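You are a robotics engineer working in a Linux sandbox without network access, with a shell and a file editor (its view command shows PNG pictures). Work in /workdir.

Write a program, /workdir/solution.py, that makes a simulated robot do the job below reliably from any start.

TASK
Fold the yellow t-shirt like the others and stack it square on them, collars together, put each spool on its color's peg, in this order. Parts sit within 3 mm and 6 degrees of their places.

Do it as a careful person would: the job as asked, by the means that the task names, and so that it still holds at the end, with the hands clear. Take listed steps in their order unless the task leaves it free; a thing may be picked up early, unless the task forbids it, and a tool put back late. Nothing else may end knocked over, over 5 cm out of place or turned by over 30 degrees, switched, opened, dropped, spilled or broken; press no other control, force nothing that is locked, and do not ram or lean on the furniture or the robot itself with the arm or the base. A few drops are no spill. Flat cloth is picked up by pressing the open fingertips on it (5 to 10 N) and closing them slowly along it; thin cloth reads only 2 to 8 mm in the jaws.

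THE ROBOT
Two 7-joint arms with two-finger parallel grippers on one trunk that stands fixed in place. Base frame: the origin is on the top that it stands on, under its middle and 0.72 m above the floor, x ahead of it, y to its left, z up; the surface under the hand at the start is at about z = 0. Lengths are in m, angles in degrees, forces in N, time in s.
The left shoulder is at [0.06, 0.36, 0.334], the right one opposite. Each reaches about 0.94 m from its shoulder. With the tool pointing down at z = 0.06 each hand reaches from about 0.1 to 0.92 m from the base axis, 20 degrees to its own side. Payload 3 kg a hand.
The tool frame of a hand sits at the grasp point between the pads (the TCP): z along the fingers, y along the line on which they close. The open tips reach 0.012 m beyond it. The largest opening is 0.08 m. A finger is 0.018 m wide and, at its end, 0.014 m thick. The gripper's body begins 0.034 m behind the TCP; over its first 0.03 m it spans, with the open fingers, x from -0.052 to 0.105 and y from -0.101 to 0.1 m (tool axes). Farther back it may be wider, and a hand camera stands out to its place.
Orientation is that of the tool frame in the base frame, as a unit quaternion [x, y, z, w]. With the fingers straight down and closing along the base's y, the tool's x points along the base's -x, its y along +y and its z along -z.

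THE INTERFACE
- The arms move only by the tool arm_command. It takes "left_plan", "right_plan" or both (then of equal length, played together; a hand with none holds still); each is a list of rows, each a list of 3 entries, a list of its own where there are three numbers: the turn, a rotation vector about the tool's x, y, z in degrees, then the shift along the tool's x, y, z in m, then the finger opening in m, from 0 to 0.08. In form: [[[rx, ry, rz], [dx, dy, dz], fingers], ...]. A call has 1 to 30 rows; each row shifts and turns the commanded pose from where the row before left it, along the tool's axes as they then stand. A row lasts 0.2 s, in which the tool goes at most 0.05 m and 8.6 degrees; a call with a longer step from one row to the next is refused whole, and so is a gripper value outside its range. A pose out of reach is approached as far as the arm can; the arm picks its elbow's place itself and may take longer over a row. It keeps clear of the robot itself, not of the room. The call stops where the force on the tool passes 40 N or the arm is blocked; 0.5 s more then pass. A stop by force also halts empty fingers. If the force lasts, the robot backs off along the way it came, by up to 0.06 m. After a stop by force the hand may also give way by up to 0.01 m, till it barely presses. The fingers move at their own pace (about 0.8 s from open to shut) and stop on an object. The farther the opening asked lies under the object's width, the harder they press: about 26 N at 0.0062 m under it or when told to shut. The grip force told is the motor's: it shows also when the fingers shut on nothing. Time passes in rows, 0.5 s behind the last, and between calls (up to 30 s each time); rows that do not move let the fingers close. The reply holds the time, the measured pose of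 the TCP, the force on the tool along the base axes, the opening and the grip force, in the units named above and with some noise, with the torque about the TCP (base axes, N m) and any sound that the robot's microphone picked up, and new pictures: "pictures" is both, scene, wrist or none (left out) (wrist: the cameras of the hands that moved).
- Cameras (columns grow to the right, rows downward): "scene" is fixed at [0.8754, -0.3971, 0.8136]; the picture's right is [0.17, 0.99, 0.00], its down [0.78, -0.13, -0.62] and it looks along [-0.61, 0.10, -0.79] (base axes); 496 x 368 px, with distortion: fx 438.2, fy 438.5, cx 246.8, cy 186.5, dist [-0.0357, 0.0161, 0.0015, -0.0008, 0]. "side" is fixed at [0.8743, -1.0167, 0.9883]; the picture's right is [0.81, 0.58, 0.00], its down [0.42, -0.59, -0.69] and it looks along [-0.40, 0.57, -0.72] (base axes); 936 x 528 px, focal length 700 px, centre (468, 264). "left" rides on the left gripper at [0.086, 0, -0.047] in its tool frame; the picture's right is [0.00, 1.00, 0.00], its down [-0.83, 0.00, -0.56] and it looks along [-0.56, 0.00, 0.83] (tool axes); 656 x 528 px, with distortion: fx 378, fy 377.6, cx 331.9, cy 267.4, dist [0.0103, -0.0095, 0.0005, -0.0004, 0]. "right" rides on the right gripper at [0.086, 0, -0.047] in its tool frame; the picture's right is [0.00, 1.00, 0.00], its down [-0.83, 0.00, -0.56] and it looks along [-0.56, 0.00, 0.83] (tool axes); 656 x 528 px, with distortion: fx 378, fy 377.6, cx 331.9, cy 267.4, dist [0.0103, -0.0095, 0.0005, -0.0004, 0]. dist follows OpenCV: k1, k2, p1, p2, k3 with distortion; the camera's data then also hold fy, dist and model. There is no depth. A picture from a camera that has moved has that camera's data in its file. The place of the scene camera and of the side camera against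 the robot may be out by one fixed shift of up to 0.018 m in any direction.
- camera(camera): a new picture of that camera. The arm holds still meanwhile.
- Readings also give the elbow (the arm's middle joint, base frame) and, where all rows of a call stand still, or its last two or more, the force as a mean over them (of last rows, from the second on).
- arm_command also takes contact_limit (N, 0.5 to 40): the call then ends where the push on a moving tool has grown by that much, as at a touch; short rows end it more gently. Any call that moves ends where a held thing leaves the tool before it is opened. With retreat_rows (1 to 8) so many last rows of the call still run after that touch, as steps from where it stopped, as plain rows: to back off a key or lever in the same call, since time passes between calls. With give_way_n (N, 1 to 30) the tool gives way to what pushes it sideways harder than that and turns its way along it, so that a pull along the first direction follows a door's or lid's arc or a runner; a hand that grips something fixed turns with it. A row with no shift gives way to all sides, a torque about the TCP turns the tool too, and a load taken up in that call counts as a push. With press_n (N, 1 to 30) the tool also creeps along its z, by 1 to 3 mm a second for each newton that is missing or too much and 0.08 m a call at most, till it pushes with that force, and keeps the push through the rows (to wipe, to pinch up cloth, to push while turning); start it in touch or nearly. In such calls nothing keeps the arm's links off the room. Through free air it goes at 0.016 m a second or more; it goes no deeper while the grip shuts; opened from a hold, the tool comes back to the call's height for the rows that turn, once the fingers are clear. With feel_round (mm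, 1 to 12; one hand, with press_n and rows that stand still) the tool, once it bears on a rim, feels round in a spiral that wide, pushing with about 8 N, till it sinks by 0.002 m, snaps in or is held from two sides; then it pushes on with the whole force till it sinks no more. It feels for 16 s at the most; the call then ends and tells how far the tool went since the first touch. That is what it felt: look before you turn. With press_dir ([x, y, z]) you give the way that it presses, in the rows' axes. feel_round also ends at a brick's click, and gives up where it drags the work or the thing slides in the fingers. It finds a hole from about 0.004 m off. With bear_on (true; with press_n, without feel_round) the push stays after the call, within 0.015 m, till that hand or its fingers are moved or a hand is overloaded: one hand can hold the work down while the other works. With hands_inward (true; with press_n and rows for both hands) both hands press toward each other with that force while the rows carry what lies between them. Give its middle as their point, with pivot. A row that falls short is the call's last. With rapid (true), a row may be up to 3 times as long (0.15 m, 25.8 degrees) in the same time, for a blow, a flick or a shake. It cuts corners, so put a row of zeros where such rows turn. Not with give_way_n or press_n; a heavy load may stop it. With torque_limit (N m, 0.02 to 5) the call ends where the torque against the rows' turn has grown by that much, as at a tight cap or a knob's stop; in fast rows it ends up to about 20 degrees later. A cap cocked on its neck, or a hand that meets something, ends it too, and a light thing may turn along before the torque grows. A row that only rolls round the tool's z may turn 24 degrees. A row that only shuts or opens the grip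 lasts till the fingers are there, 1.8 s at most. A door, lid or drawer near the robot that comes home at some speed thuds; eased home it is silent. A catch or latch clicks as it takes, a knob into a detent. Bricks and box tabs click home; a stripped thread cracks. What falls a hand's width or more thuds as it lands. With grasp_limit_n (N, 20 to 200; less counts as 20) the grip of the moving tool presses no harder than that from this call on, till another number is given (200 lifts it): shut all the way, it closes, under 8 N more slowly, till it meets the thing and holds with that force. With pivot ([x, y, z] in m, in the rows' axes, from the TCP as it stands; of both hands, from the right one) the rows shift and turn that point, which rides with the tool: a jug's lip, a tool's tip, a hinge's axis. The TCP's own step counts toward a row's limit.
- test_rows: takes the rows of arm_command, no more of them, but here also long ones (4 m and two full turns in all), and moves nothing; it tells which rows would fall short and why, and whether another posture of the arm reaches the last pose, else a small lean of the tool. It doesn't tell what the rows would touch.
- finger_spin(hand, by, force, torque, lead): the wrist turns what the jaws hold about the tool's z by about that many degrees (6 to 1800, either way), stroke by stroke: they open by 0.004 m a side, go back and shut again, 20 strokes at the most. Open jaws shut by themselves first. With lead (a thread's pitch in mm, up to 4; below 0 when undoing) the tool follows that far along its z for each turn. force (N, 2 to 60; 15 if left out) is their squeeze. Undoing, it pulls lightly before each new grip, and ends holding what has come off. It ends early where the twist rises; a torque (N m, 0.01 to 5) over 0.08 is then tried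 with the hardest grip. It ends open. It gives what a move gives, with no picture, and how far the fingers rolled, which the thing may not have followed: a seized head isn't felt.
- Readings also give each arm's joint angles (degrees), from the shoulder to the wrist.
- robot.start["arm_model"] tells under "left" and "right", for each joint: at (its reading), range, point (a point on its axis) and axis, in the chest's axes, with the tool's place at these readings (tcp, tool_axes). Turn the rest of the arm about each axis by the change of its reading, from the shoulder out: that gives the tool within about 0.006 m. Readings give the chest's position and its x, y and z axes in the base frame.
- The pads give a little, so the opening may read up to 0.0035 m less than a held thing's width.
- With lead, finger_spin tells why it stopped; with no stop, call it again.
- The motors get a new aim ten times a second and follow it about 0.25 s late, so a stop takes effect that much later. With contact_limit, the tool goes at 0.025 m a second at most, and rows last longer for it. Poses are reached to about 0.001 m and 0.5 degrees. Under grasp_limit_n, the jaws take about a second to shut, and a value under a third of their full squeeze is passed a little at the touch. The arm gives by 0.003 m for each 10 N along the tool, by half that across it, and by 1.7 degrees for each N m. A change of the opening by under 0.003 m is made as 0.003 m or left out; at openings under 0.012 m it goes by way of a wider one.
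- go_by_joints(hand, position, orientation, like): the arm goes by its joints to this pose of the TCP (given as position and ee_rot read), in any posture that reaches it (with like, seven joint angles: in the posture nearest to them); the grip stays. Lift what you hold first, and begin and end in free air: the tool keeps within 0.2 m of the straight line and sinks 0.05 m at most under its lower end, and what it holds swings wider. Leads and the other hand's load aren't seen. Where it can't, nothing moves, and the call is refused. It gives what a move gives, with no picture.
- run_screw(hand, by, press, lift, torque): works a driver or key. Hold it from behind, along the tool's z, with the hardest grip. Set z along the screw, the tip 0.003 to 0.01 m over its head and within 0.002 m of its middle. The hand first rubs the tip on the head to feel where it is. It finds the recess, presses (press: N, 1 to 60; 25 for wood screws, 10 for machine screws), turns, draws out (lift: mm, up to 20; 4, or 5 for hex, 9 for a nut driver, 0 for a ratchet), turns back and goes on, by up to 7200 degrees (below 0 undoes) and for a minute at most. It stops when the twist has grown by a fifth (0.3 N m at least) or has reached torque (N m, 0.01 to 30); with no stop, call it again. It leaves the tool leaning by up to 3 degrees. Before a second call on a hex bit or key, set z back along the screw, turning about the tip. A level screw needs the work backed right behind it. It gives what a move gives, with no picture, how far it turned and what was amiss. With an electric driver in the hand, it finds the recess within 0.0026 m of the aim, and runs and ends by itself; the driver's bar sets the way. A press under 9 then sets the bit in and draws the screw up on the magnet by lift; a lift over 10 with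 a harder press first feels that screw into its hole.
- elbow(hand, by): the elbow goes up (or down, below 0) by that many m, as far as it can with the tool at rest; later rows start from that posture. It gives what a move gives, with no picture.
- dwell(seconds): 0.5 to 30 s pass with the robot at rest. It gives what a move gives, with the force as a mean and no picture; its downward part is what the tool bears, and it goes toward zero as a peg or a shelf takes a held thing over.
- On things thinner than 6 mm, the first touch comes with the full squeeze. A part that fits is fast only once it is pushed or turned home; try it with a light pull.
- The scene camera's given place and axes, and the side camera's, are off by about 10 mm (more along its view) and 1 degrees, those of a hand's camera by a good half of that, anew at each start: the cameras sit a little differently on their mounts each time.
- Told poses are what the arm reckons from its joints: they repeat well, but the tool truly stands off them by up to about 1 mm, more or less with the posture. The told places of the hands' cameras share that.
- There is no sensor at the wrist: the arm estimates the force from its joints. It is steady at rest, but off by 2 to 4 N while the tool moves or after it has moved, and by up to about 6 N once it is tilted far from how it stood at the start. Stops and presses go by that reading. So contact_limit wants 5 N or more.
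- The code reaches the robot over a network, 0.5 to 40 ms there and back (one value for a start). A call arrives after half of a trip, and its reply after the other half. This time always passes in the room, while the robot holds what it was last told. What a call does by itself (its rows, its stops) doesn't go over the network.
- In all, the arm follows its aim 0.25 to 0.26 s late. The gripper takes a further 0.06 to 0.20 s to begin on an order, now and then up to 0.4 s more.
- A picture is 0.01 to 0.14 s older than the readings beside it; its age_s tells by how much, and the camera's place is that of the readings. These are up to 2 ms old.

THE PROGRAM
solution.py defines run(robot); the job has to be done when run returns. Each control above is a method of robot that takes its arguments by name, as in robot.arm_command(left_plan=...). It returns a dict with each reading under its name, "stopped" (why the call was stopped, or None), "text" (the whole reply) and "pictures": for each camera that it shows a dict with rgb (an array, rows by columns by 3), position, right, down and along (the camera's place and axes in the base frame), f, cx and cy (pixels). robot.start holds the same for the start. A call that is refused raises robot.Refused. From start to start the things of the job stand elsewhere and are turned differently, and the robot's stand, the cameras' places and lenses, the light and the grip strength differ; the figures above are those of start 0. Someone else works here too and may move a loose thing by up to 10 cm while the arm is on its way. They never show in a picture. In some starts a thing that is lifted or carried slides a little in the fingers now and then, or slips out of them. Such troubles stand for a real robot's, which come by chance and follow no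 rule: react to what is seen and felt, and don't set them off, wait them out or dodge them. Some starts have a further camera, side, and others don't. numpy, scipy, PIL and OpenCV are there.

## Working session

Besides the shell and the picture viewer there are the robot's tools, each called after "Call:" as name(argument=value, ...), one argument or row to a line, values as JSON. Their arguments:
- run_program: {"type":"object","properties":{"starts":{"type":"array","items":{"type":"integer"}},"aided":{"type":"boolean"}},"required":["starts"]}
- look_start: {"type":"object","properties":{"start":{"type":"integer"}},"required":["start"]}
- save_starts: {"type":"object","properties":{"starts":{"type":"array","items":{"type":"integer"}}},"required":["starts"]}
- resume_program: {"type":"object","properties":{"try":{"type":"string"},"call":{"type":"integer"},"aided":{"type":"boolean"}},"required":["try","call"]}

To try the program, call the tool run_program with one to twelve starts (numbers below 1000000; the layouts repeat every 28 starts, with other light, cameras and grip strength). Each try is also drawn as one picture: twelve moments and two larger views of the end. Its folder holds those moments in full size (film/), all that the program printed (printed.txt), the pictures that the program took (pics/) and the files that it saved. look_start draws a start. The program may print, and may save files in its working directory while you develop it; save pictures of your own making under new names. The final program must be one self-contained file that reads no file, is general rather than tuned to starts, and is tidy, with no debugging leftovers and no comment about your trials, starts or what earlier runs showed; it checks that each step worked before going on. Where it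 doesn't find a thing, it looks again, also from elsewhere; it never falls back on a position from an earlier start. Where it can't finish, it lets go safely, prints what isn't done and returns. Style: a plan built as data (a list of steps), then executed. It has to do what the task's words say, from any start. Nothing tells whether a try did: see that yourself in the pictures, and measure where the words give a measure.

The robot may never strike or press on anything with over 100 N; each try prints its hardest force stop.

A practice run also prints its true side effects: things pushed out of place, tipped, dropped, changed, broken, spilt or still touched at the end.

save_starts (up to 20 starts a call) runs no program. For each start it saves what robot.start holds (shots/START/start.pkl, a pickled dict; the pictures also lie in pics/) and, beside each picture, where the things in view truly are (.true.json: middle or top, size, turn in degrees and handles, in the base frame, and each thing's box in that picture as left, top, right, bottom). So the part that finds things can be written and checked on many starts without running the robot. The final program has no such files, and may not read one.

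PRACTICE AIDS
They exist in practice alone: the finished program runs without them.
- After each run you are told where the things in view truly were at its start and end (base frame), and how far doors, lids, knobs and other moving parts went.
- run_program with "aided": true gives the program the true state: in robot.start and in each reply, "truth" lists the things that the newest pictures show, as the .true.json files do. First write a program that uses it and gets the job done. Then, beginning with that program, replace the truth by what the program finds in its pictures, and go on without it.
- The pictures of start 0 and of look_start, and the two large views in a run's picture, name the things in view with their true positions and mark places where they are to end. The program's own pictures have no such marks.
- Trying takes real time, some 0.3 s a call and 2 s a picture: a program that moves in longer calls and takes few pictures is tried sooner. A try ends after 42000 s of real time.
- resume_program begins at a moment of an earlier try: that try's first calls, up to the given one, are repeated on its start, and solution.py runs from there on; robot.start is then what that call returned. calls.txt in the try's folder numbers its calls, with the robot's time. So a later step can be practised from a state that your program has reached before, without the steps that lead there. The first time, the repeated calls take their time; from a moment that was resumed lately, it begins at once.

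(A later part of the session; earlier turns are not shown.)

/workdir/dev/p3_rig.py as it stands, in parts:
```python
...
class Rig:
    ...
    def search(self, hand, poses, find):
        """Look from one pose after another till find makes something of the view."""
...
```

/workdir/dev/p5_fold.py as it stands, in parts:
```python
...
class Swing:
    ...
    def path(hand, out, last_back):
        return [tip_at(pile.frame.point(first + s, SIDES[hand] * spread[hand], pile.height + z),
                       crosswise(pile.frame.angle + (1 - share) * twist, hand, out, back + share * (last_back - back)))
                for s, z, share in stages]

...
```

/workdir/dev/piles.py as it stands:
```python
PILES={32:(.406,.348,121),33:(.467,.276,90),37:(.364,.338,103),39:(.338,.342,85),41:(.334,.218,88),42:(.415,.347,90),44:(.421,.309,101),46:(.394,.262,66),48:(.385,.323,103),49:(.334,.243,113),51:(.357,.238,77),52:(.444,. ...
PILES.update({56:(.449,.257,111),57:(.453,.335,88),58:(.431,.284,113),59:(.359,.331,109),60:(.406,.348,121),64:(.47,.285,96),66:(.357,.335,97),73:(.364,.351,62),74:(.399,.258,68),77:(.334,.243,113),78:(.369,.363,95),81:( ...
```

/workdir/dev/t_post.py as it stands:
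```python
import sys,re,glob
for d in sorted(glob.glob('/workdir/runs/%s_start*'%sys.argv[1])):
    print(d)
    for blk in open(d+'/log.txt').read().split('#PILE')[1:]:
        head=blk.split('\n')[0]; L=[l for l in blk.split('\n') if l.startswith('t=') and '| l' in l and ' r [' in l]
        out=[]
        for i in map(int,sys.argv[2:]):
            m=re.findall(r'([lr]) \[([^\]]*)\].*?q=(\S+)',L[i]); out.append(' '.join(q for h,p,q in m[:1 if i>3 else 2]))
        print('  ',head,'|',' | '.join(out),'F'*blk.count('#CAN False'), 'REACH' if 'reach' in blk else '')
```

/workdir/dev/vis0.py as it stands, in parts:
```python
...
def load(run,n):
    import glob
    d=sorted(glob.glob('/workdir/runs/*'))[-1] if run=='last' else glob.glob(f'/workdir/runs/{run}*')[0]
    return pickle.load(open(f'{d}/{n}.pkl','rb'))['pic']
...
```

Call:
run_program(
  starts=[88,89,90,91,93,95,97,99,103,107,108,110],
  aided=true,
)

```text
start 88: the program ran to its end; ended at 515 s after 334 calls; force stops 0; side effects: none; picture: runs/031_start88/film.png
truly, at the start (base frame, m): yellow t-shirt middle [0.356, -0.055, 0.002], its own corners (two of the hem, then the upper outer ends) [[0.587, 0.112, 0.002], [0.588, -0.221, 0.002], [0.241, -0.307, 0.003], [0.241, 0.197, 0.003]], the middle of its top edge [0.153, -0.055, 0.002], 100% lying open; red darning spool middle [0.297, -0.572, 0.022], turned -10.0 degrees; green darning spool middle [0.414, -0.278, 0.022], turned -115.0 degrees; white darning spool middle [0.458, -0.509, 0.022], turned -118.0 degrees; blue darning spool middle [0.414, -0.39, 0.022], turned -59.0 degrees; orange darning spool middle [0.388, -0.496, 0.022], turned -176.0 degrees; purple darning spool middle [0.583, -0.278, 0.022], turned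 -47.0 degrees; spool peg board middle [0.28, -0.44, 0.029], turned 90.0 degrees
truly, at the end (base frame, m): yellow t-shirt middle [0.278, -0.012, 0.032], its own corners (two of the hem, then the upper outer ends) [[0.277, -0.063, 0.006], [0.283, 0.023, 0.001], [0.295, -0.053, 0.019], [0.254, 0.002, 0.023]], the middle of its top edge [0.278, -0.017, 0.001], 17% lying open; red darning spool middle [0.222, -0.475, 0.044], turned -50.0 degrees; green darning spool middle [0.23, -0.422, 0.044], turned -155.0 degrees; white darning spool middle [0.239, -0.368, 0.044], turned 2.0 degrees; blue darning spool middle [0.286, -0.486, 0.044], turned -102.0 degrees; orange darning spool middle [0.294, -0.433, 0.044], turned 142.0 degrees; purple darning spool middle [0.304, -0.38, 0.044], turned -67.0 degrees; folded blue t-shirt middle [0.406, 0.348, 0.031], turned 121.0 degrees; folded green t-shirt middle [0.403, 0.36, 0.01], turned 118.0 degrees; spool peg board middle [0.263, -0.428, 0.029], turned 80.0 degrees
lay the shirt folded on the pile, attempt 1: a pose is out of reach
lay the shirt folded on the pile, attempt 2: a garment is shorter than expected
lay the shirt folded on the pile, attempt 3: a garment is shorter than expected
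put the white spool on its peg, attempt 1: the spool no longer stands where it did
put the white spool on its peg, attempt 2: stopped in row 3 (right hand): the held thing left the tool; the commanded pose is now the measured one
put the green spool on its peg, attempt 1: the spool does not sit on the peg
Not done: lay the shirt folded on the pile
Not done: have the shirt square on the pile

start 89: the program ran to its end; ended at 416 s after 256 calls; force stops 0; side effects: none; picture: runs/031_start89/film.png
truly, at the start (base frame, m): yellow t-shirt middle [0.356, -0.055, 0.002], its own corners (two of the hem, then the upper outer ends) [[0.587, 0.112, 0.002], [0.588, -0.221, 0.002], [0.241, -0.307, 0.003], [0.241, 0.197, 0.003]], the middle of its top edge [0.153, -0.055, 0.002], 100% lying open; red darning spool middle [0.582, -0.36, 0.022], turned -160.0 degrees; green darning spool middle [0.494, -0.487, 0.022], turned -3.0 degrees; white darning spool middle [0.466, -0.373, 0.022], turned -101.0 degrees; blue darning spool middle [0.398, -0.324, 0.022], turned 62.0 degrees; orange darning spool middle [0.425, -0.447, 0.022], turned -74.0 degrees; purple darning spool middle [0.559, -0.502, 0.022], turned -155.0 degrees; spool peg board middle [0.28, -0.44, 0.029], turned 90.0 degrees
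truly, at the end (base frame, m): yellow t-shirt middle [0.258, -0.006, 0.032], its own corners (two of the hem, then the upper outer ends) [[0.28, -0.049, 0.001], [0.305, -0.007, 0.002], [0.258, -0.038, 0.011], [0.222, 0.026, 0.013]], the middle of its top edge [0.254, -0.021, 0.002], 17% lying open; red darning spool middle [0.244, -0.487, 0.044], turned 174.0 degrees; green darning spool middle [0.247, -0.432, 0.044], turned -3.0 degrees; white darning spool middle [0.249, -0.379, 0.044], turned -115.0 degrees; blue darning spool middle [0.31, -0.488, 0.044], turned 32.0 degrees; orange darning spool middle [0.313, -0.435, 0.044], turned -99.0 degrees; purple darning spool middle [0.314, -0.382, 0.044], turned -168.0 degrees; folded blue t-shirt middle [0.467, 0.276, 0.031], turned 90.0 degrees; folded green t-shirt middle [0.468, 0.285, 0.01], turned 87.0 degrees; spool peg board middle [0.279, -0.434, 0.029], turned 88.0 degrees
lay the shirt folded on the pile, attempt 1: a pose is out of reach
lay the shirt folded on the pile, attempt 2: a garment is shorter than expected
lay the shirt folded on the pile, attempt 3: a garment is shorter than expected
Not done: lay the shirt folded on the pile
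Not done: have the shirt square on the pile

start 90: the program ran to its end; ended at 357 s after 251 calls; force stops 0; side effects: none; picture: runs/031_start90/film.png
truly, at the start (base frame, m): yellow t-shirt middle [0.356, -0.055, 0.002], its own corners (two of the hem, then the upper outer ends) [[0.587, 0.112, 0.002], [0.588, -0.221, 0.002], [0.241, -0.307, 0.003], [0.241, 0.197, 0.003]], the middle of its top edge [0.153, -0.055, 0.002], 100% lying open; red darning spool middle [0.575, -0.46, 0.022], turned -130.0 degrees; green darning spool middle [0.458, -0.45, 0.022], turned -130.0 degrees; white darning spool middle [0.422, -0.385, 0.022], turned 105.0 degrees; blue darning spool middle [0.539, -0.327, 0.022], turned -28.0 degrees; orange darning spool middle [0.371, -0.312, 0.022], turned 102.0 degrees; purple darning spool middle [0.428, -0.515, 0.022], turned -59.0 degrees; spool peg board middle [0.28, -0.44, 0.029], turned 90.0 degrees; folded blue t-shirt middle [0.459, 0.333, 0.031], turned 88.0 degrees; folded green t-shirt middle [0.461, 0.344, 0.01], turned 86.0 degrees
truly, at the end (base frame, m): yellow t-shirt middle [0.262, -0.008, 0.031], its own corners (two of the hem, then the upper outer ends) [[0.28, -0.048, 0.005], [0.28, 0.029, 0.013], [0.274, -0.042, 0.013], [0.227, 0.035, 0.014]], the middle of its top edge [0.26, -0.018, 0.001], 20% lying open; red darning spool middle [0.247, -0.494, 0.044], turned -161.0 degrees; green darning spool middle [0.247, -0.44, 0.044], turned -160.0 degrees; white darning spool middle [0.246, -0.387, 0.044], turned 96.0 degrees; blue darning spool middle [0.313, -0.493, 0.044], turned -58.0 degrees; orange darning spool middle [0.313, -0.44, 0.044], turned 73.0 degrees; purple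 darning spool middle [0.313, -0.386, 0.044], turned -70.0 degrees; folded blue t-shirt middle [0.459, 0.333, 0.031], turned 88.0 degrees; folded green t-shirt middle [0.461, 0.344, 0.01], turned 86.0 degrees; spool peg board middle [0.28, -0.44, 0.029], turned 90.0 degrees
lay the shirt folded on the pile, attempt 1: a pose is out of reach
lay the shirt folded on the pile, attempt 2: a garment is shorter than expected
lay the shirt folded on the pile, attempt 3: a garment is shorter than expected
Not done: lay the shirt folded on the pile
Not done: have the shirt square on the pile

start 91: the program ran to its end; ended at 387 s after 281 calls; force stops 0; side effects: none; picture: runs/031_start91/film.png
truly, at the start (base frame, m): yellow t-shirt middle [0.356, -0.055, 0.002], its own corners (two of the hem, then the upper outer ends) [[0.587, 0.112, 0.002], [0.588, -0.221, 0.002], [0.241, -0.307, 0.003], [0.241, 0.197, 0.003]], the middle of its top edge [0.153, -0.055, 0.002], 100% lying open; red darning spool middle [0.484, -0.45, 0.022], turned -91.0 degrees; green darning spool middle [0.412, -0.264, 0.022], turned -41.0 degrees; white darning spool middle [0.421, -0.439, 0.022], turned -98.0 degrees; blue darning spool middle [0.547, -0.445, 0.022], turned 169.0 degrees; orange darning spool middle [0.468, -0.344, 0.022], turned -42.0 degrees; purple darning spool middle [0.365, -0.324, 0.022], turned 84.0 degrees; spool peg board middle [0.28, -0.44, 0.029], turned 90.0 degrees
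truly, at the end (base frame, m): yellow t-shirt middle [0.278, -0.008, 0.037], its own corners (two of the hem, then the upper outer ends) [[0.275, -0.05, 0.006], [0.288, 0.024, 0.002], [0.288, -0.041, 0.011], [0.283, 0.015, 0.015]], the middle of its top edge [0.254, -0.008, 0.003], 14% lying open; red darning spool middle [0.247, -0.495, 0.044], turned -101.0 degrees; green darning spool middle [0.247, -0.441, 0.044], turned -70.0 degrees; white darning spool middle [0.247, -0.387, 0.044], turned -77.0 degrees; blue darning spool middle [0.313, -0.494, 0.044], turned 137.0 degrees; orange darning spool middle [0.313, -0.441, 0.044], turned -71.0 degrees; purple darning spool middle [0.313, -0.387, 0.044], turned 50.0 degrees; folded blue t-shirt middle [0.377, 0.352, 0.031], turned 82.0 degrees; folded green t-shirt middle [0.38, 0.366, 0.01], turned 79.0 degrees; spool peg board middle [0.28, -0.441, 0.029], turned 90.0 degrees
lay the shirt folded on the pile, attempt 1: a pose is out of reach
lay the shirt folded on the pile, attempt 2: a garment is shorter than expected
lay the shirt folded on the pile, attempt 3: a garment is shorter than expected
put the purple spool on its peg, attempt 1: stopped in row 4 (right hand): the held thing left the tool; the commanded pose is now the measured one
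Not done: lay the shirt folded on the pile
Not done: have the shirt square on the pile

start 93: the program ran to its end; ended at 377 s after 253 calls; force stops 0; side effects: none; picture: runs/031_start93/film.png
truly, at the start (base frame, m): yellow t-shirt middle [0.356, -0.055, 0.002], its own corners (two of the hem, then the upper outer ends) [[0.587, 0.112, 0.002], [0.588, -0.221, 0.002], [0.241, -0.307, 0.003], [0.241, 0.197, 0.003]], the middle of its top edge [0.153, -0.055, 0.002], 100% lying open; red darning spool middle [0.532, -0.457, 0.022], turned 122.0 degrees; green darning spool middle [0.439, -0.272, 0.022], turned 99.0 degrees; white darning spool middle [0.406, -0.59, 0.022], turned 104.0 degrees; blue darning spool middle [0.431, -0.38, 0.022], turned 109.0 degrees; orange darning spool middle [0.428, -0.437, 0.022], turned 84.0 degrees; purple darning spool middle [0.552, -0.337, 0.022], turned -178.0 degrees; spool peg board middle [0.28, -0.44, 0.029], turned 90.0 degrees
truly, at the end (base frame, m): yellow t-shirt middle [0.269, -0.008, 0.031], its own corners (two of the hem, then the upper outer ends) [[0.281, -0.057, 0.001], [0.302, 0.024, 0.001], [0.279, -0.047, 0.022], [0.273, 0.02, 0.016]], the middle of its top edge [0.239, -0.014, 0.001], 18% lying open; red darning spool middle [0.245, -0.493, 0.044], turned 85.0 degrees; green darning spool middle [0.246, -0.439, 0.044], turned 69.0 degrees; white darning spool middle [0.246, -0.385, 0.044], turned 92.0 degrees; blue darning spool middle [0.312, -0.494, 0.044], turned 80.0 degrees; orange darning spool middle [0.311, -0.44, 0.044], turned 85.0 degrees; purple darning spool middle [0.312, -0.385, 0.044], turned 171.0 degrees; folded blue t-shirt middle [0.364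, 0.338, 0.031], turned 103.0 degrees; folded green t-shirt middle [0.362, 0.34, 0.01], turned 100.0 degrees; spool peg board middle [0.278, -0.439, 0.029], turned 90.0 degrees
lay the shirt folded on the pile, attempt 1: a pose is out of reach
lay the shirt folded on the pile, attempt 2: a garment is shorter than expected
lay the shirt folded on the pile, attempt 3: a garment is shorter than expected
Not done: lay the shirt folded on the pile
Not done: have the shirt square on the pile

start 95: the program ran to its end; ended at 419 s after 280 calls; force stops 0; side effects: none; picture: runs/031_start95/film.png
truly, at the start (base frame, m): yellow t-shirt middle [0.356, -0.055, 0.002], its own corners (two of the hem, then the upper outer ends) [[0.587, 0.112, 0.002], [0.588, -0.221, 0.002], [0.241, -0.307, 0.003], [0.241, 0.197, 0.003]], the middle of its top edge [0.153, -0.055, 0.002], 100% lying open; red darning spool middle [0.533, -0.512, 0.022], turned 157.0 degrees; green darning spool middle [0.453, -0.437, 0.022], turned -174.0 degrees; white darning spool middle [0.396, -0.436, 0.022], turned -58.0 degrees; blue darning spool middle [0.542, -0.345, 0.022], turned -69.0 degrees; orange darning spool middle [0.506, -0.435, 0.022], turned 170.0 degrees; purple darning spool middle [0.348, -0.568, 0.022], turned 56.0 degrees; spool peg board middle [0.28, -0.44, 0.029], turned 90.0 degrees
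truly, at the end (base frame, m): yellow t-shirt middle [0.272, -0.005, 0.035], its own corners (two of the hem, then the upper outer ends) [[0.28, -0.049, 0.002], [0.289, 0.016, 0.001], [0.294, -0.035, 0.02], [0.274, 0.012, 0.021]], the middle of its top edge [0.246, -0.006, 0.002], 15% lying open; red darning spool middle [0.244, -0.499, 0.044], turned 126.0 degrees; green darning spool middle [0.246, -0.445, 0.044], turned 168.0 degrees; white darning spool middle [0.246, -0.391, 0.044], turned -46.0 degrees; blue darning spool middle [0.311, -0.5, 0.044], turned -98.0 degrees; orange darning spool middle [0.311, -0.446, 0.044], turned 140.0 degrees; purple darning spool middle [0.312, -0.392, 0.044], turned 44.0 degrees; folded blue t-shirt middle [0.338, 0.342, 0.031], turned 85.0 degrees; folded green t-shirt middle [0.34, 0.355, 0.01], turned 82.0 degrees; spool peg board middle [0.278, -0.445, 0.029], turned 89.0 degrees
lay the shirt folded on the pile, attempt 1: a pose is out of reach
lay the shirt folded on the pile, attempt 2: a garment is shorter than expected
lay the shirt folded on the pile, attempt 3: a garment is shorter than expected
put the purple spool on its peg, attempt 1: the spool no longer stands where it did
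Not done: lay the shirt folded on the pile
Not done: have the shirt square on the pile

start 97: the program ran to its end; ended at 399 s after 254 calls; force stops 0; side effects: none; picture: runs/031_start97/film.png
truly, at the start (base frame, m): yellow t-shirt middle [0.356, -0.155, 0.002], its own corners (two of the hem, then the upper outer ends) [[0.587, 0.012, 0.002], [0.588, -0.321, 0.002], [0.241, -0.407, 0.003], [0.241, 0.097, 0.003]], the middle of its top edge [0.153, -0.155, 0.002], 100% lying open; red darning spool middle [0.498, -0.409, 0.022], turned 47.0 degrees; green darning spool middle [0.382, -0.528, 0.022], turned 101.0 degrees; white darning spool middle [0.49, -0.603, 0.022], turned -109.0 degrees; blue darning spool middle [0.436, -0.626, 0.022], turned 173.0 degrees; orange darning spool middle [0.563, -0.408, 0.022], turned -101.0 degrees; purple darning spool middle [0.361, -0.408, 0.022], turned 109.0 degrees; spool peg board middle [0.28, -0.54, 0.029], turned 90.0 degrees; folded blue t-shirt middle [0.334, 0.218, 0.031], turned 88.0 degrees
truly, at the end (base frame, m): yellow t-shirt middle [0.271, -0.095, 0.038], its own corners (two of the hem, then the upper outer ends) [[0.287, -0.128, 0.002], [0.274, -0.058, 0.001], [0.303, -0.14, 0.02], [0.274, -0.049, 0.025]], the middle of its top edge [0.265, -0.116, 0.001], 14% lying open; red darning spool middle [0.25, -0.592, 0.044], turned 47.0 degrees; green darning spool middle [0.25, -0.539, 0.044], turned 83.0 degrees; white darning spool middle [0.248, -0.485, 0.044], turned -126.0 degrees; blue darning spool middle [0.316, -0.591, 0.044], turned 152.0 degrees; orange darning spool middle [0.315, -0.537, 0.044], turned -118.0 degrees; purple darning spool middle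 [0.314, -0.483, 0.044], turned 89.0 degrees; spool peg board middle [0.282, -0.537, 0.029], turned 91.0 degrees; folded blue t-shirt middle [0.334, 0.218, 0.031], turned 88.0 degrees; folded green t-shirt middle [0.336, 0.229, 0.01], turned 85.0 degrees
lay the shirt folded on the pile, attempt 1: a pose is out of reach
lay the shirt folded on the pile, attempt 2: a garment is shorter than expected
lay the shirt folded on the pile, attempt 3: a garment is shorter than expected
Not done: lay the shirt folded on the pile
Not done: have the shirt square on the pile

start 99: the program ran to its end; ended at 411 s after 243 calls; force stops 0; side effects: none; picture: runs/031_start99/film.png
truly, at the start (base frame, m): yellow t-shirt middle [0.356, -0.155, 0.002], its own corners (two of the hem, then the upper outer ends) [[0.587, 0.012, 0.002], [0.588, -0.321, 0.002], [0.241, -0.407, 0.003], [0.241, 0.097, 0.003]], the middle of its top edge [0.153, -0.155, 0.002], 100% lying open; red darning spool middle [0.486, -0.37, 0.022], turned 142.0 degrees; green darning spool middle [0.326, -0.42, 0.022], turned 4.0 degrees; white darning spool middle [0.55, -0.446, 0.022], turned 31.0 degrees; blue darning spool middle [0.47, -0.508, 0.022], turned -37.0 degrees; orange darning spool middle [0.414, -0.446, 0.022], turned 161.0 degrees; purple darning spool middle [0.442, -0.577, 0.022], turned -105.0 degrees; spool peg board middle [0.28, -0.54, 0.029], turned 90.0 degrees
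truly, at the end (base frame, m): yellow t-shirt middle [0.468, 0.251, 0.054], its own corners (two of the hem, then the upper outer ends) [[0.368, 0.181, 0.054], [0.34, 0.289, 0.044], [0.434, 0.189, 0.052], [0.436, 0.299, 0.055]], the middle of its top edge [0.368, 0.222, 0.05], 27% lying open; red darning spool middle [0.249, -0.598, 0.044], turned 123.0 degrees; green darning spool middle [0.248, -0.545, 0.044], turned -85.0 degrees; white darning spool middle [0.247, -0.491, 0.044], turned 11.0 degrees; blue darning spool middle [0.314, -0.598, 0.044], turned -57.0 degrees; orange darning spool middle [0.313, -0.544, 0.044], turned 140.0 degrees; purple darning spool middle [0.312, -0.49, 0.044], turned -126.0 degrees; folded blue t-shirt middle [0.46, 0.248, 0.031], turned 101.0 degrees; folded green t-shirt middle [0.458, 0.25, 0.01], turned 98.0 degrees; spool peg board middle [0.28, -0.544, 0.029], turned 91.0 degrees

start 103: the program ran to its end; ended at 400 s after 265 calls; force stops 1, the hardest at 47 N; side effects: none; picture: runs/031_start103/film.png
truly, at the start (base frame, m): yellow t-shirt middle [0.356, -0.155, 0.002], its own corners (two of the hem, then the upper outer ends) [[0.587, 0.012, 0.002], [0.588, -0.321, 0.002], [0.241, -0.407, 0.003], [0.241, 0.097, 0.003]], the middle of its top edge [0.153, -0.155, 0.002], 100% lying open; red darning spool middle [0.331, -0.409, 0.022], turned -88.0 degrees; green darning spool middle [0.568, -0.431, 0.022], turned 126.0 degrees; white darning spool middle [0.561, -0.567, 0.022], turned 157.0 degrees; blue darning spool middle [0.524, -0.365, 0.022], turned 41.0 degrees; orange darning spool middle [0.439, -0.435, 0.022], turned 88.0 degrees; purple darning spool middle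 [0.405, -0.585, 0.022], turned -52.0 degrees; spool peg board middle [0.28, -0.54, 0.029], turned 90.0 degrees; folded blue t-shirt middle [0.36, 0.234, 0.031], turned 88.0 degrees; folded green t-shirt middle [0.362, 0.245, 0.01], turned 86.0 degrees
truly, at the end (base frame, m): yellow t-shirt middle [0.369, 0.24, 0.058], its own corners (two of the hem, then the upper outer ends) [[0.27, 0.219, 0.043], [0.263, 0.261, 0.051], [0.315, 0.192, 0.057], [0.35, 0.297, 0.06]], the middle of its top edge [0.265, 0.24, 0.051], 25% lying open; red darning spool middle [0.244, -0.593, 0.044], turned -94.0 degrees; green darning spool middle [0.244, -0.539, 0.044], turned 107.0 degrees; white darning spool middle [0.245, -0.485, 0.044], turned 136.0 degrees; blue darning spool middle [0.309, -0.594, 0.044], turned 21.0 degrees; orange darning spool middle [0.31, -0.539, 0.044], turned 67.0 degrees; purple darning spool middle [0.31, -0.486, 0.044], turned -73.0 degrees; folded blue t-shirt middle [0.36, 0.234, 0.031], turned 88.0 degrees; spool peg board middle [0.277, -0.539, 0.029], turned 90.0 degrees; folded green t-shirt middle [0.362, 0.245, 0.01], turned 86.0 degrees
put the red spool on its peg, attempt 1: the spool no longer stands where it did

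start 107: the program ran to its end; ended at 364 s after 242 calls; force stops 0; side effects: none; picture: runs/031_start107/film.png
truly, at the start (base frame, m): yellow t-shirt middle [0.356, -0.155, 0.002], its own corners (two of the hem, then the upper outer ends) [[0.587, 0.012, 0.002], [0.588, -0.321, 0.002], [0.241, -0.407, 0.003], [0.241, 0.097, 0.003]], the middle of its top edge [0.153, -0.155, 0.002], 100% lying open; red darning spool middle [0.467, -0.562, 0.022], turned -104.0 degrees; green darning spool middle [0.466, -0.465, 0.022], turned 56.0 degrees; white darning spool middle [0.395, -0.568, 0.022], turned -106.0 degrees; blue darning spool middle [0.554, -0.483, 0.022], turned -81.0 degrees; orange darning spool middle [0.375, -0.38, 0.022], turned 87.0 degrees; purple darning spool middle [0.407, -0.451, 0.022], turned 65.0 degrees; spool peg board middle [0.28, -0.54, 0.029], turned 90.0 degrees
truly, at the end (base frame, m): yellow t-shirt middle [0.37, 0.233, 0.055], its own corners (two of the hem, then the upper outer ends) [[0.248, 0.223, 0.048], [0.274, 0.286, 0.056], [0.325, 0.178, 0.051], [0.348, 0.291, 0.059]], the middle of its top edge [0.268, 0.243, 0.057], 25% lying open; red darning spool middle [0.251, -0.594, 0.044], turned -133.0 degrees; green darning spool middle [0.249, -0.54, 0.044], turned 48.0 degrees; white darning spool middle [0.246, -0.487, 0.044], turned -92.0 degrees; blue darning spool middle [0.317, -0.592, 0.044], turned -112.0 degrees; orange darning spool middle [0.315, -0.537, 0.044], turned 54.0 degrees; purple darning spool middle [0.312, -0.484, 0.044], turned 54.0 degrees; folded blue t-shirt middle [0.357, 0.238, 0.031], turned 77.0 degrees; spool peg board middle [0.282, -0.539, 0.029],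 turned 93.0 degrees; folded green t-shirt middle [0.36, 0.248, 0.01], turned 74.0 degrees

start 108: the program ran to its end; ended at 370 s after 253 calls; force stops 0; side effects: none; picture: runs/031_start108/film.png
truly, at the start (base frame, m): yellow t-shirt middle [0.356, -0.055, 0.002], its own corners (two of the hem, then the upper outer ends) [[0.587, 0.112, 0.002], [0.588, -0.221, 0.002], [0.241, -0.307, 0.003], [0.241, 0.197, 0.003]], the middle of its top edge [0.153, -0.055, 0.002], 100% lying open; red darning spool middle [0.515, -0.274, 0.022], turned 69.0 degrees; green darning spool middle [0.489, -0.389, 0.022], turned -97.0 degrees; white darning spool middle [0.374, -0.401, 0.022], turned 85.0 degrees; blue darning spool middle [0.414, -0.272, 0.022], turned 166.0 degrees; orange darning spool middle [0.444, -0.532, 0.022], turned -178.0 degrees; purple darning spool middle [0.564, -0.366, 0.022], turned -145.0 degrees; spool peg board middle [0.28, -0.44, 0.029], turned 90.0 degrees
truly, at the end (base frame, m): yellow t-shirt middle [0.272, -0.007, 0.035], its own corners (two of the hem, then the upper outer ends) [[0.284, -0.046, 0.004], [0.287, 0.018, 0.001], [0.307, -0.036, 0.018], [0.291, 0.013, 0.012]], the middle of its top edge [0.267, -0.022, 0.001], 17% lying open; red darning spool middle [0.248, -0.494, 0.044], turned 39.0 degrees; green darning spool middle [0.248, -0.439, 0.044], turned -126.0 degrees; white darning spool middle [0.248, -0.386, 0.044], turned 74.0 degrees; blue darning spool middle [0.314, -0.494, 0.044], turned 133.0 degrees; orange darning spool middle [0.314, -0.44, 0.044], turned 151.0 degrees; purple darning spool middle [0.314, -0.387, 0.044], turned -155.0 degrees; folded blue t-shirt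 middle [0.444, 0.344, 0.031], turned 78.0 degrees; folded green t-shirt middle [0.448, 0.356, 0.01], turned 76.0 degrees; spool peg board middle [0.281, -0.44, 0.029], turned 90.0 degrees
lay the shirt folded on the pile, attempt 1: a pose is out of reach
lay the shirt folded on the pile, attempt 2: a garment is shorter than expected
lay the shirt folded on the pile, attempt 3: a garment is shorter than expected
Not done: lay the shirt folded on the pile
Not done: have the shirt square on the pile

start 110: the program ran to its end; ended at 471 s after 285 calls; force stops 2, the hardest at 49 N; side effects: none; picture: runs/031_start110/film.png
truly, at the start (base frame, m): yellow t-shirt middle [0.356, -0.055, 0.002], its own corners (two of the hem, then the upper outer ends) [[0.587, 0.112, 0.002], [0.588, -0.221, 0.002], [0.241, -0.307, 0.003], [0.241, 0.197, 0.003]], the middle of its top edge [0.153, -0.055, 0.002], 100% lying open; red darning spool middle [0.393, -0.362, 0.022], turned -29.0 degrees; green darning spool middle [0.446, -0.349, 0.022], turned -1.0 degrees; white darning spool middle [0.406, -0.428, 0.022], turned 130.0 degrees; blue darning spool middle [0.54, -0.279, 0.022], turned 87.0 degrees; orange darning spool middle [0.475, -0.252, 0.022], turned -171.0 degrees; purple darning spool middle [0.528, -0.484, 0.022], turned 44.0 degrees; spool peg board middle [0.28, -0.44, 0.029], turned 90.0 degrees
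truly, at the end (base frame, m): yellow t-shirt middle [0.27, 0.0, 0.039], its own corners (two of the hem, then the upper outer ends) [[0.288, -0.044, 0.002], [0.276, 0.007, 0.002], [0.292, -0.038, 0.014], [0.271, 0.052, 0.033]], the middle of its top edge [0.255, -0.015, 0.002], 15% lying open; red darning spool middle [0.247, -0.494, 0.044], turned -51.0 degrees; green darning spool middle [0.249, -0.441, 0.044], turned -23.0 degrees; white darning spool middle [0.249, -0.387, 0.044], turned 110.0 degrees; blue darning spool middle [0.312, -0.496, 0.044], turned 65.0 degrees; orange darning spool middle [0.314, -0.442, 0.044], turned 170.0 degrees; purple darning spool middle [0.316, -0.388, 0.044], turned 25.0 degrees; folded blue t-shirt middle [0.417, 0.331, 0.031], turned 68.0 degrees; folded green t-shirt middle [0.423, 0.335, 0.01], turned 66.0 degrees; spool peg board middle [0.281, -0.441, 0.029], turned 89.0 degrees
fold the shirt's left side in, attempt 1: stopped in row 5 (left hand): the force on the tool passed its limit at 49 N (the readings are from after the stop); the commanded pose is now the measured one
fold the shirt's left side in, attempt 2: stopped in row 1 (left hand): the force on the tool passed its limit at 47 N (the readings are from after the stop); the commanded pose is now the measured one
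lay the shirt folded on the pile, attempt 1: a pose is out of reach
lay the shirt folded on the pile, attempt 2: a garment is shorter than expected
lay the shirt folded on the pile, attempt 3: a garment is shorter than expected
Not done: lay the shirt folded on the pile
Not done: have the shirt square on the pile
```

```bash
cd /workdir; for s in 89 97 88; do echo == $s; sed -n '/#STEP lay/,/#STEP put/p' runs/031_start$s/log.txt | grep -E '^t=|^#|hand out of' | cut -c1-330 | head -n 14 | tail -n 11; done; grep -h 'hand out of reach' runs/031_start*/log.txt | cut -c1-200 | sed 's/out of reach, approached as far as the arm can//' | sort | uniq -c
```

```text
== 89
t=145.8 v24 {} None | l [0.3779 0.198  0.1807] F=[1.9 0.3 1.9] gap=0.0800 g=0 q=30,-18,-10,166,52,33,-115 r [ 0.3643 -0.2143  0.18  ] F=[1.2 2.9 1.1] gap=0.0800 g=0 q=14,-22,6,169,59,36,-118
t=147.5 v24 {} None | l [0.3728 0.0364 0.0944] F=[0.4 0.  2.9] gap=0.0800 g=0 q=46,12,0,146,94,24,-136 r [ 0.369  -0.055   0.0937] F=[0.6 3.4 2.6] gap=0.0800 g=0 q=29,10,16,148,99,19,-139
t=148.4 v24 {} None | l [0.374  0.0385 0.0239] F=[0.7 1.9 1.4] gap=0.0800 g=0 q=45,24,0,140,108,25,-153 r [ 0.3702 -0.0565  0.0235] F=[0.4 2.4 2.5] gap=0.0800 g=0 q=30,24,13,142,116,20,-160
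t=149.9 v24 {'press_n': 7.0} None | l [0.3741 0.0366 0.0205] F=[1.8 2.7 2.9] gap=0.0800 g=0 q=45,25,0,140,109,25,-153 r [ 0.3704 -0.0534  0.0204] F=[1.  0.9 5. ] gap=0.0800 g=0 q=30,25,13,141,116,20,-160
t=151.4 v24 {'press_n': 7.0} None | l [0.3743 0.0349 0.0192] F=[1.4 3.2 7.8] gap=0.0800 g=0 q=45,25,0,139,109,25,-153 r [ 0.3704 -0.0527  0.0196] F=[ 2.  -0.3  8.8] gap=0.0799 g=0 q=30,25,13,141,116,20,-160
t=153.9 v24 {'press_n': 7.0} None | l [0.375  0.0341 0.0193] F=[1.2 0.9 7.1] gap=0.0136 g=4 q=45,26,0,139,109,25,-153 r [ 0.3703 -0.051   0.0192] F=[ 0.3  2.4 10.1] gap=0.0139 g=3 q=30,25,13,140,116,20,-160
t=155.8 v24 {} None | l [0.3744 0.034  0.0203] F=[0.2 0.4 2.3] gap=0.0098 g=24 q=45,25,0,139,108,25,-152 r [ 0.3705 -0.0513  0.0201] F=[2.5 2.5 3.5] gap=0.0086 g=24 q=30,25,13,141,116,20,-160
t=156.7 v24 {} None | l [0.3742 0.0346 0.0499] F=[1.3 1.4 0.9] gap=0.0098 g=24 q=45,20,1,142,103,24,-146 r [ 0.3701 -0.0511  0.0494] F=[ 2.7  3.3 -0.6] gap=0.0084 g=24 q=30,20,15,144,110,19,-152
t=160.2 v24 {} a pose is out of reach | l [0.284  0.0387 0.1882] F=[ 2.6  1.3 -0.1] gap=0.0094 g=23 q=-32,45,82,132,161,-33,-209 r [ 0.2794 -0.0495  0.2029] F=[0.  1.9 0.8] gap=0.0083 g=23 q=29,-18,18,161,64,43,-88
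left hand out of reach, approached as far as the arm can: row 7 (row 7: joint 6, 7 at its end (1 is at the shoulder); short by 0.017 m and 1.0 degrees)
t=165.7 v24 {'contact_limit': 10} None | l [0.2837 0.0392 0.0789] F=[0.9 0.5 3. ] gap=0.0094 g=23 q=-24,55,71,134,136,-24,-192 r [ 0.2804 -0.0491  0.0808] F=[1.  0.1 1. ] gap=0.0082 g=24 q=30,8,19,155,86,30,-115
== 97
t=144.2 v24 {} None | l [0.3717 0.1118 0.1795] F=[0.2 0.1 1. ] gap=0.0802 g=0 q=11,-13,26,160,70,32,-115 r [ 0.3676 -0.2989  0.1806] F=[ 0.5 -1.3 -3. ] gap=0.0794 g=0 q=-5,-23,6,169,49,45,-127
t=146.5 v24 {} None | l [ 0.3698 -0.0466  0.0934] F=[-0.5  0.9  0.6] gap=0.0802 g=0 q=20,22,36,136,90,8,-128 r [ 0.3703 -0.1411  0.0938] F=[ 0.4 -0.4  0.6] gap=0.0794 g=0 q=15,4,18,157,91,26,-144
t=148.3 v24 {} None | l [ 0.3712 -0.0471  0.0241] F=[0.7 0.2 0.8] gap=0.0802 g=0 q=24,34,30,127,111,7,-155 r [ 0.3692 -0.1387  0.0244] F=[-1.7 -1.6 -1.4] gap=0.0794 g=0 q=15,20,17,150,107,23,-164
t=149.8 v24 {'press_n': 7.0} None | l [ 0.3715 -0.051   0.0195] F=[0.9 1.9 3.6] gap=0.0802 g=0 q=25,36,29,126,111,7,-155 r [ 0.3693 -0.1361  0.0202] F=[-0.8 -3.1  4.3] gap=0.0794 g=0 q=15,21,17,149,107,23,-164
t=151.4 v24 {'press_n': 7.0} None | l [ 0.3718 -0.0517  0.0191] F=[0.8 1.6 6.6] gap=0.0802 g=0 q=25,36,29,126,112,7,-156 r [ 0.3693 -0.1361  0.0199] F=[-0.9 -2.4  6.7] gap=0.0794 g=0 q=15,21,17,149,107,23,-164
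t=155.0 v24 {'press_n': 7.0} stopped in row 5 (right hand): the held thing left the tool; the commanded pose is now the | l [ 0.3705 -0.0528  0.0198] F=[-0.5  0.3  3.3] gap=0.0122 g=3 q=26,35,28,126,113,7,-156 r [ 0.3685 -0.1352  0.0208] F=[0.7 0.6 2.2] gap=0.0125 g=2 q=16,21,17,149,108,23,-164
t=156.9 v24 {} None | l [ 0.3703 -0.0528  0.0221] F=[-1.3  0.9  0.6] gap=0.0084 g=19 q=26,35,29,126,112,7,-156 r [ 0.3683 -0.1354  0.0233] F=[ 0.9  0.7 -1.2] gap=0.0080 g=19 q=16,20,17,150,107,23,-164
t=157.8 v24 {} None | l [ 0.3705 -0.0523  0.0511] F=[-1.1  0.2  0.5] gap=0.0080 g=19 q=22,31,33,130,105,6,-147 r [ 0.3677 -0.1347  0.0526] F=[ 0.2 -1.6 -3.2] gap=0.0080 g=20 q=15,14,18,153,102,24,-156
t=160.7 v24 {} a pose is out of reach | l [ 0.2806 -0.0497  0.2003] F=[ 0.5 -1.3  1.5] gap=0.0080 g=19 q=-14,43,74,119,164,-33,-203 r [ 0.2769 -0.1352  0.2219] F=[ 0.2  1.5 -3.5] gap=0.0080 g=19 q=15,-33,17,169,55,58,-92
left hand out of reach, approached as far as the arm can: row 8 (row 8: joint 5, 6 at its end (1 is at the shoulder); short by 0.023 m and 1.0 degrees)
t=166.9 v24 {'contact_limit': 10} None | l [ 0.2803 -0.0486  0.0797] F=[-0.5  0.8  0.6] gap=0.0080 g=19 q=-7,56,67,122,137,-24,-185 r [ 0.2773 -0.1348  0.0803] F=[ 1.2 -2.6 -1.6] gap=0.0080 g=20 q=18,2,19,164,79,35,-121
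== 88
t=144.7 v24 {} None | l [0.3727 0.2003 0.1805] F=[ 1.9 -0.2 -1.7] gap=0.0798 g=0 q=19,-19,2,166,57,35,-118 r [ 0.3675 -0.21    0.1804] F=[1.1 1.  0. ] gap=0.0796 g=0 q=5,-21,16,167,61,39,-120
t=146.5 v24 {} None | l [0.3702 0.0424 0.0935] F=[ 0.4 -0.7 -0.5] gap=0.0798 g=0 q=33,11,12,147,96,21,-138 r [ 0.369  -0.0499  0.094 ] F=[-0.3  0.3  0.7] gap=0.0796 g=0 q=19,12,26,148,97,18,-139
t=147.4 v24 {} None | l [0.3723 0.043  0.0237] F=[-1.1 -1.  -1.6] gap=0.0798 g=0 q=34,24,11,140,110,21,-156 r [ 0.3696 -0.0512  0.0243] F=[-0.2  1.8  0.1] gap=0.0796 g=0 q=20,26,24,140,114,16,-162
t=148.9 v24 {'press_n': 7.0} None | l [0.3729 0.0381 0.0191] F=[-0.9  2.8  4.7] gap=0.0798 g=0 q=34,26,11,139,111,21,-156 r [ 0.3702 -0.0477  0.0198] F=[-0.4 -0.7  6.2] gap=0.0796 g=0 q=20,27,24,140,114,16,-162
t=150.4 v24 {'press_n': 7.0} None | l [0.3727 0.0378 0.0189] F=[-0.2  2.5  6.3] gap=0.0798 g=0 q=34,26,11,139,112,21,-156 r [ 0.3703 -0.0475  0.0197] F=[-0.8 -1.5  7.3] gap=0.0796 g=1 q=20,27,24,139,113,16,-162
t=152.7 v24 {'press_n': 7.0} None | l [0.3727 0.0369 0.0191] F=[-0.2  0.1  6.5] gap=0.0115 g=4 q=34,26,11,139,112,21,-157 r [ 0.3699 -0.0463  0.0197] F=[-2.4  1.3  8.6] gap=0.0118 g=5 q=20,27,24,139,114,16,-162
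t=154.2 v24 {} None | l [0.3723 0.0371 0.0197] F=[ 0.6 -1.  -0.4] gap=0.0069 g=26 q=34,26,11,139,111,20,-156 r [ 0.3696 -0.0461  0.0206] F=[-0.7  1.9  2.1] gap=0.0078 g=26 q=20,27,24,139,113,16,-161
t=155.1 v24 {} None | l [0.372  0.0373 0.0487] F=[ 1.4 -0.3 -2.7] gap=0.0069 g=26 q=34,20,12,142,106,20,-150 r [ 0.3698 -0.0468  0.0497] F=[ 0.7  1.  -0.6] gap=0.0076 g=26 q=19,21,26,143,107,16,-153
t=158.5 v24 {} a pose is out of reach | l [0.2799 0.0401 0.206 ] F=[ 1.1 -5.6 -0.8] gap=0.0067 g=26 q=-36,43,86,133,164,-33,-208 r [ 0.2743 -0.0469  0.2324] F=[-1.4  5.5 -5.2] gap=0.0076 g=26 q=18,-25,28,160,63,52,-85
left hand out of reach, approached as far as the arm can: row 9 (row 9: joint 5, 6, 7 at its end (1 is at the shoulder); short by 0.029 m and 2.0 degrees)
t=165.1 v24 {'contact_limit': 10} None | l [0.2805 0.042  0.0784] F=[ 0.3 -1.4  1. ] gap=0.0067 g=26 q=-25,54,72,136,134,-22,-188 r [ 0.2757 -0.0468  0.0807] F=[ 0.2  3.4 -0.1] gap=0.0076 g=26 q=19,9,30,155,83,29,-114
      1 left hand : row 3 (row 3: joint 6, 7 at its end (1 is at the shoulder); short by 0.008 m and 0.0 degrees)
      1 left hand : row 7 (row 7: joint 5, 6, 7 at its end (1 is at the shoulder); short by 0.011 m and 1.0 degrees)
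      1 left hand : row 7 (row 7: joint 6, 7 at its end (1 is at the shoulder); short by 0.017 m and 1.0 degrees)
      1 left hand : row 8 (row 8: joint 5, 6 at its end (1 is at the shoulder); short by 0.023 m and 1.0 degrees)
      1 left hand : row 8 (row 8: joint 5, 6, 7 at its end (1 is at the shoulder); short by 0.011 m and 1.0 degrees)
      1 left hand : row 8 (row 8: joint 5, 6, 7 at its end (1 is at the shoulder); short by 0.031 m and 1.0 degrees)
      1 left hand : row 9 (row 9: joint 5, 6, 7 at its end (1 is at the shoulder); short by 0.023 m and 1.0 degrees)
      1 left hand : row 9 (row 9: joint 5, 6, 7 at its end (1 is at the shoulder); short by 0.029 m and 2.0 degrees)
      1 left hand : row 9 (row 9: joint 5, 6, 7 at its end (1 is at the shoulder); short by 0.03 m and 1.0 degrees)
      1 left hand : row 9 (row 9: joint 5, 6, 7 at its end (1 is at the shoulder); short by 0.031 m and 1.0 degrees)
```

```bash
cd /workdir/dev; python t_post.py 030 -9 -8 | sed -n 8,22p | cut -c1-170; echo; cd ../runs; for d in 031_start*; do echo -n "$d "; sed -n '/#STEP lay/,/#STEP \(have\|put\)/p' $d/log.txt | grep '^t=' | grep '| l.* r ' | python -c "
import sys,re
L=[l for l in sys.stdin]
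print(' | '.join(re.findall(r'q=(\S+)',L[i])[0] for i in (0,1,2)), '|', [re.findall(r'q=(\S+)',l)[0] for l in L if float(re.search(r'l \[([^\]]*)\]',l).group(1).split()[2])>.15][1])
"; done; sed -n 1,60p ../dev/kin.py
```

```text
/workdir/runs/030_start13
    0.334 0.218 88 left first 30 | 32,15,4,95,-1,69,37 -16,-27,-1,143,-0,64,-17 | 38,-11,2,160,65,26,-109 34,-30,-43,171,16,36,-109 FFFF 
    0.399 0.258 66 left first 30 | 18,-31,-23,163,-15,46,-36 114,10,-63,129,11,47,-1 | 37,-12,-0,161,65,26,-111 36,-30,-42,171,19,35,-108  
    0.334 0.243 113 left first 30 | 60,-14,-63,142,-18,46,-34 102,13,-50,123,13,49,-1 | 36,-9,5,158,68,25,-111 31,-30,-42,170,17,37,-110 FFFFFFFF 
    0.334 0.218 88 both 34 | 37,-11,0,159,73,28,-118 36,-30,-47,170,21,37,-114 | 47,20,9,134,98,16,-129 98,8,-68,158,93,36,-145 FFFF 
    0.399 0.258 66 both 34 | 37,-12,-1,161,71,28,-118 38,-29,-46,170,23,36,-113 | 47,18,8,136,98,18,-130 102,11,-68,158,96,37,-144  
    0.334 0.243 113 both 34 | 37,-9,2,158,74,27,-118 33,-30,-46,170,20,38,-114 | 46,21,10,133,97,15,-129 98,7,-70,159,91,36,-146 FFFFFFFF 
/workdir/runs/030_start3
    0.359 0.331 109 both 33 | 65,-29,-50,171,26,21,-97 13,-20,4,167,60,38,-123 | 151,-37,-107,154,50,-10,-108 28,10,16,149,98,21,-140 FFFF 
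    0.406 0.348 121 both 33 | 62,-31,-52,171,22,23,-98 16,-19,4,167,62,37,-123 | 147,-36,-107,156,43,-9,-103 30,11,16,147,96,20,-137 FFFFF 
    0.338 0.342 85 both 33 | 68,-28,-51,170,30,20,-99 13,-20,2,168,58,38,-124 | 154,-37,-108,151,55,-10,-111 29,9,14,150,96,22,-139 FFFF 
    0.359 0.331 109 both 36 | 68,-31,-55,171,29,20,-102 14,-19,1,167,63,40,-128 | 147,-43,-106,154,46,-13,-108 29,10,14,149,100,24,-144 FFFF 
    0.406 0.348 121 both 36 | 64,-32,-54,171,26,23,-101 15,-19,4,167,65,39,-126 | 143,-42,-105,157,42,-12,-106 29,11,16,147,101,23,-143 FFFFF 
    0.338 0.342 85 both 36 | 69,-30,-54,170,34,20,-104 12,-20,1,168,62,41,-128 | 150,-43,-106,152,52,-14,-113 28,10,14,150,100,24,-144 FFFF 

031_start103 6,-15,34,161,74,31,-113 | 15,26,43,134,95,2,-132 | 26,35,30,126,118,6,-159 | 161,38,-111,145,80,70,-80
031_start107 4,-13,34,159,71,32,-114 | 16,24,41,135,88,5,-127 | 22,36,33,126,112,5,-156 | 19,-14,35,146,60,48,-74
031_start108 -11,-22,32,166,66,44,-124 | 2,15,44,147,94,13,-139 | 7,30,36,138,114,10,-167 | -36,43,86,133,163,-33,-208
031_start110 20,-18,0,166,56,35,-119 | 34,11,11,148,95,21,-138 | 34,24,10,140,109,22,-155 | -34,43,84,132,162,-33,-209
031_start88 19,-19,2,166,57,35,-118 | 33,11,12,147,96,21,-138 | 34,24,11,140,110,21,-156 | -36,43,86,133,164,-33,-208
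031_start89 30,-18,-10,166,52,33,-115 | 46,12,0,146,94,24,-136 | 45,24,0,140,108,25,-153 | -32,45,82,132,161,-33,-209
031_start90 26,-19,-5,167,55,33,-117 | 41,11,5,147,96,22,-136 | 41,24,4,141,111,23,-154 | -35,43,85,132,164,-33,-209
031_start91 18,-20,4,167,58,35,-117 | 32,12,14,147,98,20,-138 | 33,24,11,140,112,20,-156 | -35,43,85,132,163,-33,-207
031_start93 21,-19,-1,166,55,35,-117 | 36,11,10,147,95,21,-137 | 36,24,8,140,110,22,-155 | -34,44,84,132,162,-33,-208
031_start95 18,-19,2,167,57,35,-118 | 33,11,12,147,96,20,-137 | 34,24,11,140,112,21,-157 | -35,43,85,132,163,-33,-208
031_start97 11,-13,26,160,70,32,-115 | 20,22,36,136,90,8,-128 | 24,34,30,127,111,7,-155 | -14,43,74,119,164,-33,-203
031_start99 11,-12,28,159,71,30,-114 | 21,23,35,135,93,7,-130 | 27,34,27,126,114,8,-156 | 158,41,-110,144,81,74,-82
import numpy as np, pickle
from scipy.spatial.transform import Rotation as Rot
from scipy.optimize import least_squares
class Kin:
    def __init__(self, m, chest=(0,0,0.334)):
        self.at=np.array(m['at']); self.range=np.array(m['range'])
        self.pt=np.array(m['point'])+chest; self.ax=np.array(m['axis']); self.ax/=np.linalg.norm(self.ax,axis=1)[:,None]
        self.tcp=np.array(m['tcp'])+chest; self.R=Rot.from_matrix(np.array(m['tool_axes']).T).as_matrix()
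    def fk(self,q):
        R=np.eye(3); t=np.zeros(3); pts=[];axs=[]
        Rs=Rot.from_rotvec(self.ax*np.radians(np.array(q)-self.at)[:,None]).as_matrix()
        for i in range(7):
            pts.append(R@self.pt[i]+t); axs.append(R@self.ax[i])
            t=t+R@(self.pt[i]-Rs[i]@self.pt[i]); R=R@Rs[i]
        return R@self.tcp+t,R@self.R,np.array(pts),np.array(axs)
    def ik(self,p,r,q0,w=1e-4):
        Rm=r.as_matrix()
        def f(q):
            t,R,_,_=self.fk(q)
            return np.r_[(t-p)*10,Rot.from_matrix(R@Rm.T).as_rotvec()*3,w*(q-q0)]
        s=least_squares(f,np.clip(q0,self.range[:,0]+2.1,self.range[:,1]-2.1),bounds=(self.range[:,0]+2,self.range[:,1]-2))
        return s.x,np.linalg.norm(s.fun[:6])
if __name__=='__main__':
    st=pickle.load(open('/workdir/shots/1/start.pkl','rb'))
    K={h:Kin(st['arm_model'][h]) for h in('left','right')}
    print(K['left'].fk([155.8, -46.5, -98.7, 126.5, -22.3, 64.9, 73.9])[0])
    print(K['right'].fk([-74.3, -85.5, 79.6, 173.9, 76.4, 87.5, -68.0])[0])
    print(K['right'].fk([0,0,0,90,0,90,0])[:3])
    print(K['left'].fk([0,0,0,90,0,90,0])[:3])
    from lib0 import down
    for p in [(0.25,-0.386,0.06),(0.25,-0.386,0.12),(0.25,-0.44,0.12),(0.25,-0.494,0.12),(0.31,-0.386,0.06),(0.31,-0.386,0.12)]:
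        for pitch in(0,10,20,30):
            q,e=K['right'].ik(np.array(p),down(0,pitch),np.array([0,0,0,150,0,60,0.]))
            print(p,pitch,q.round(),round(e,3))
```

```bash
cd /workdir/dev; cat > t_lay.py <<'E'
import sys,re,glob,json
sys.path.insert(0,'/workdir')
from piles import PILES
P={s%28:v for s,v in PILES.items()}
P.update({5:(.467,.276,90),6:(.459,.333,88),7:(.377,.352,82),9:(.364,.338,103),11:(.338,.342,85),13:(.334,.218,88),15:(.46,.248,101),19:(.36,.234,88),23:(.357,.238,77),24:(.444,.344,78),26:(.417,.331,68)})
Y={}
for s in range(28):
    for f in glob.glob(f'/workdir/shots/{s}/**/*.true.json',recursive=True):
        j=json.load(open(f)); j=j if isinstance(j,list) else j.get('things',j)
        for t in j:
            if 'yellow' in t['name']: Y[s]=t['centre'][1]
            if 'blue t' in t['name'] and s not in P: P[s]=(*t['centre'][:2],t['yaw'])
print('LAYOUTS =',{s:(Y.get(s),)+tuple(P.get(s,())) for s in range(28)})
E
python t_lay.py | tee layouts.py
```

```text
LAYOUTS = {0: (-0.155, 0.449, 0.257, 111), 1: (-0.055, 0.453, 0.335, 88), 2: (-0.105, 0.431, 0.284, 113), 3: (-0.055, 0.359, 0.331, 109), 4: (-0.055, 0.406, 0.348, 121), 5: (-0.055, 0.467, 0.276, 90), 6: (-0.055, 0.459, 0.333, 88), 7: (-0.055, 0.377, 0.352, 82), 8: (-0.055, 0.47, 0.285, 96), 9: (-0.055, 0.364, 0.338, 103), 10: (-0.055, 0.357, 0.335, 97), 11: (-0.055, 0.338, 0.342, 85), 12: (-0.055,), 13: (-0.155, 0.334, 0.218, 88), 14: (-0.055, 0.415, 0.347, 90), 15: (-0.155, 0.46, 0.248, 101), 16: (-0.055, 0.421, 0.309, 101), 17: (-0.055, 0.364, 0.351, 62), 18: (-0.155, 0.399, 0.258, 68), 19: (-0.155, 0.36, 0.234, 88), 20: (-0.055, 0.385, 0.323, 103), 21: (-0.155, 0.334, 0.243, 113), 22: (-0.055, 0.369, 0.363, 95), 23: (-0.155, 0.357, 0.238, 77), 24: (-0.055, 0.444, 0.344, 78), 25: (-0.155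, 0.371, 0.242, 79), 26: (-0.055, 0.417, 0.331, 68), 27: (-0.055,)}
```

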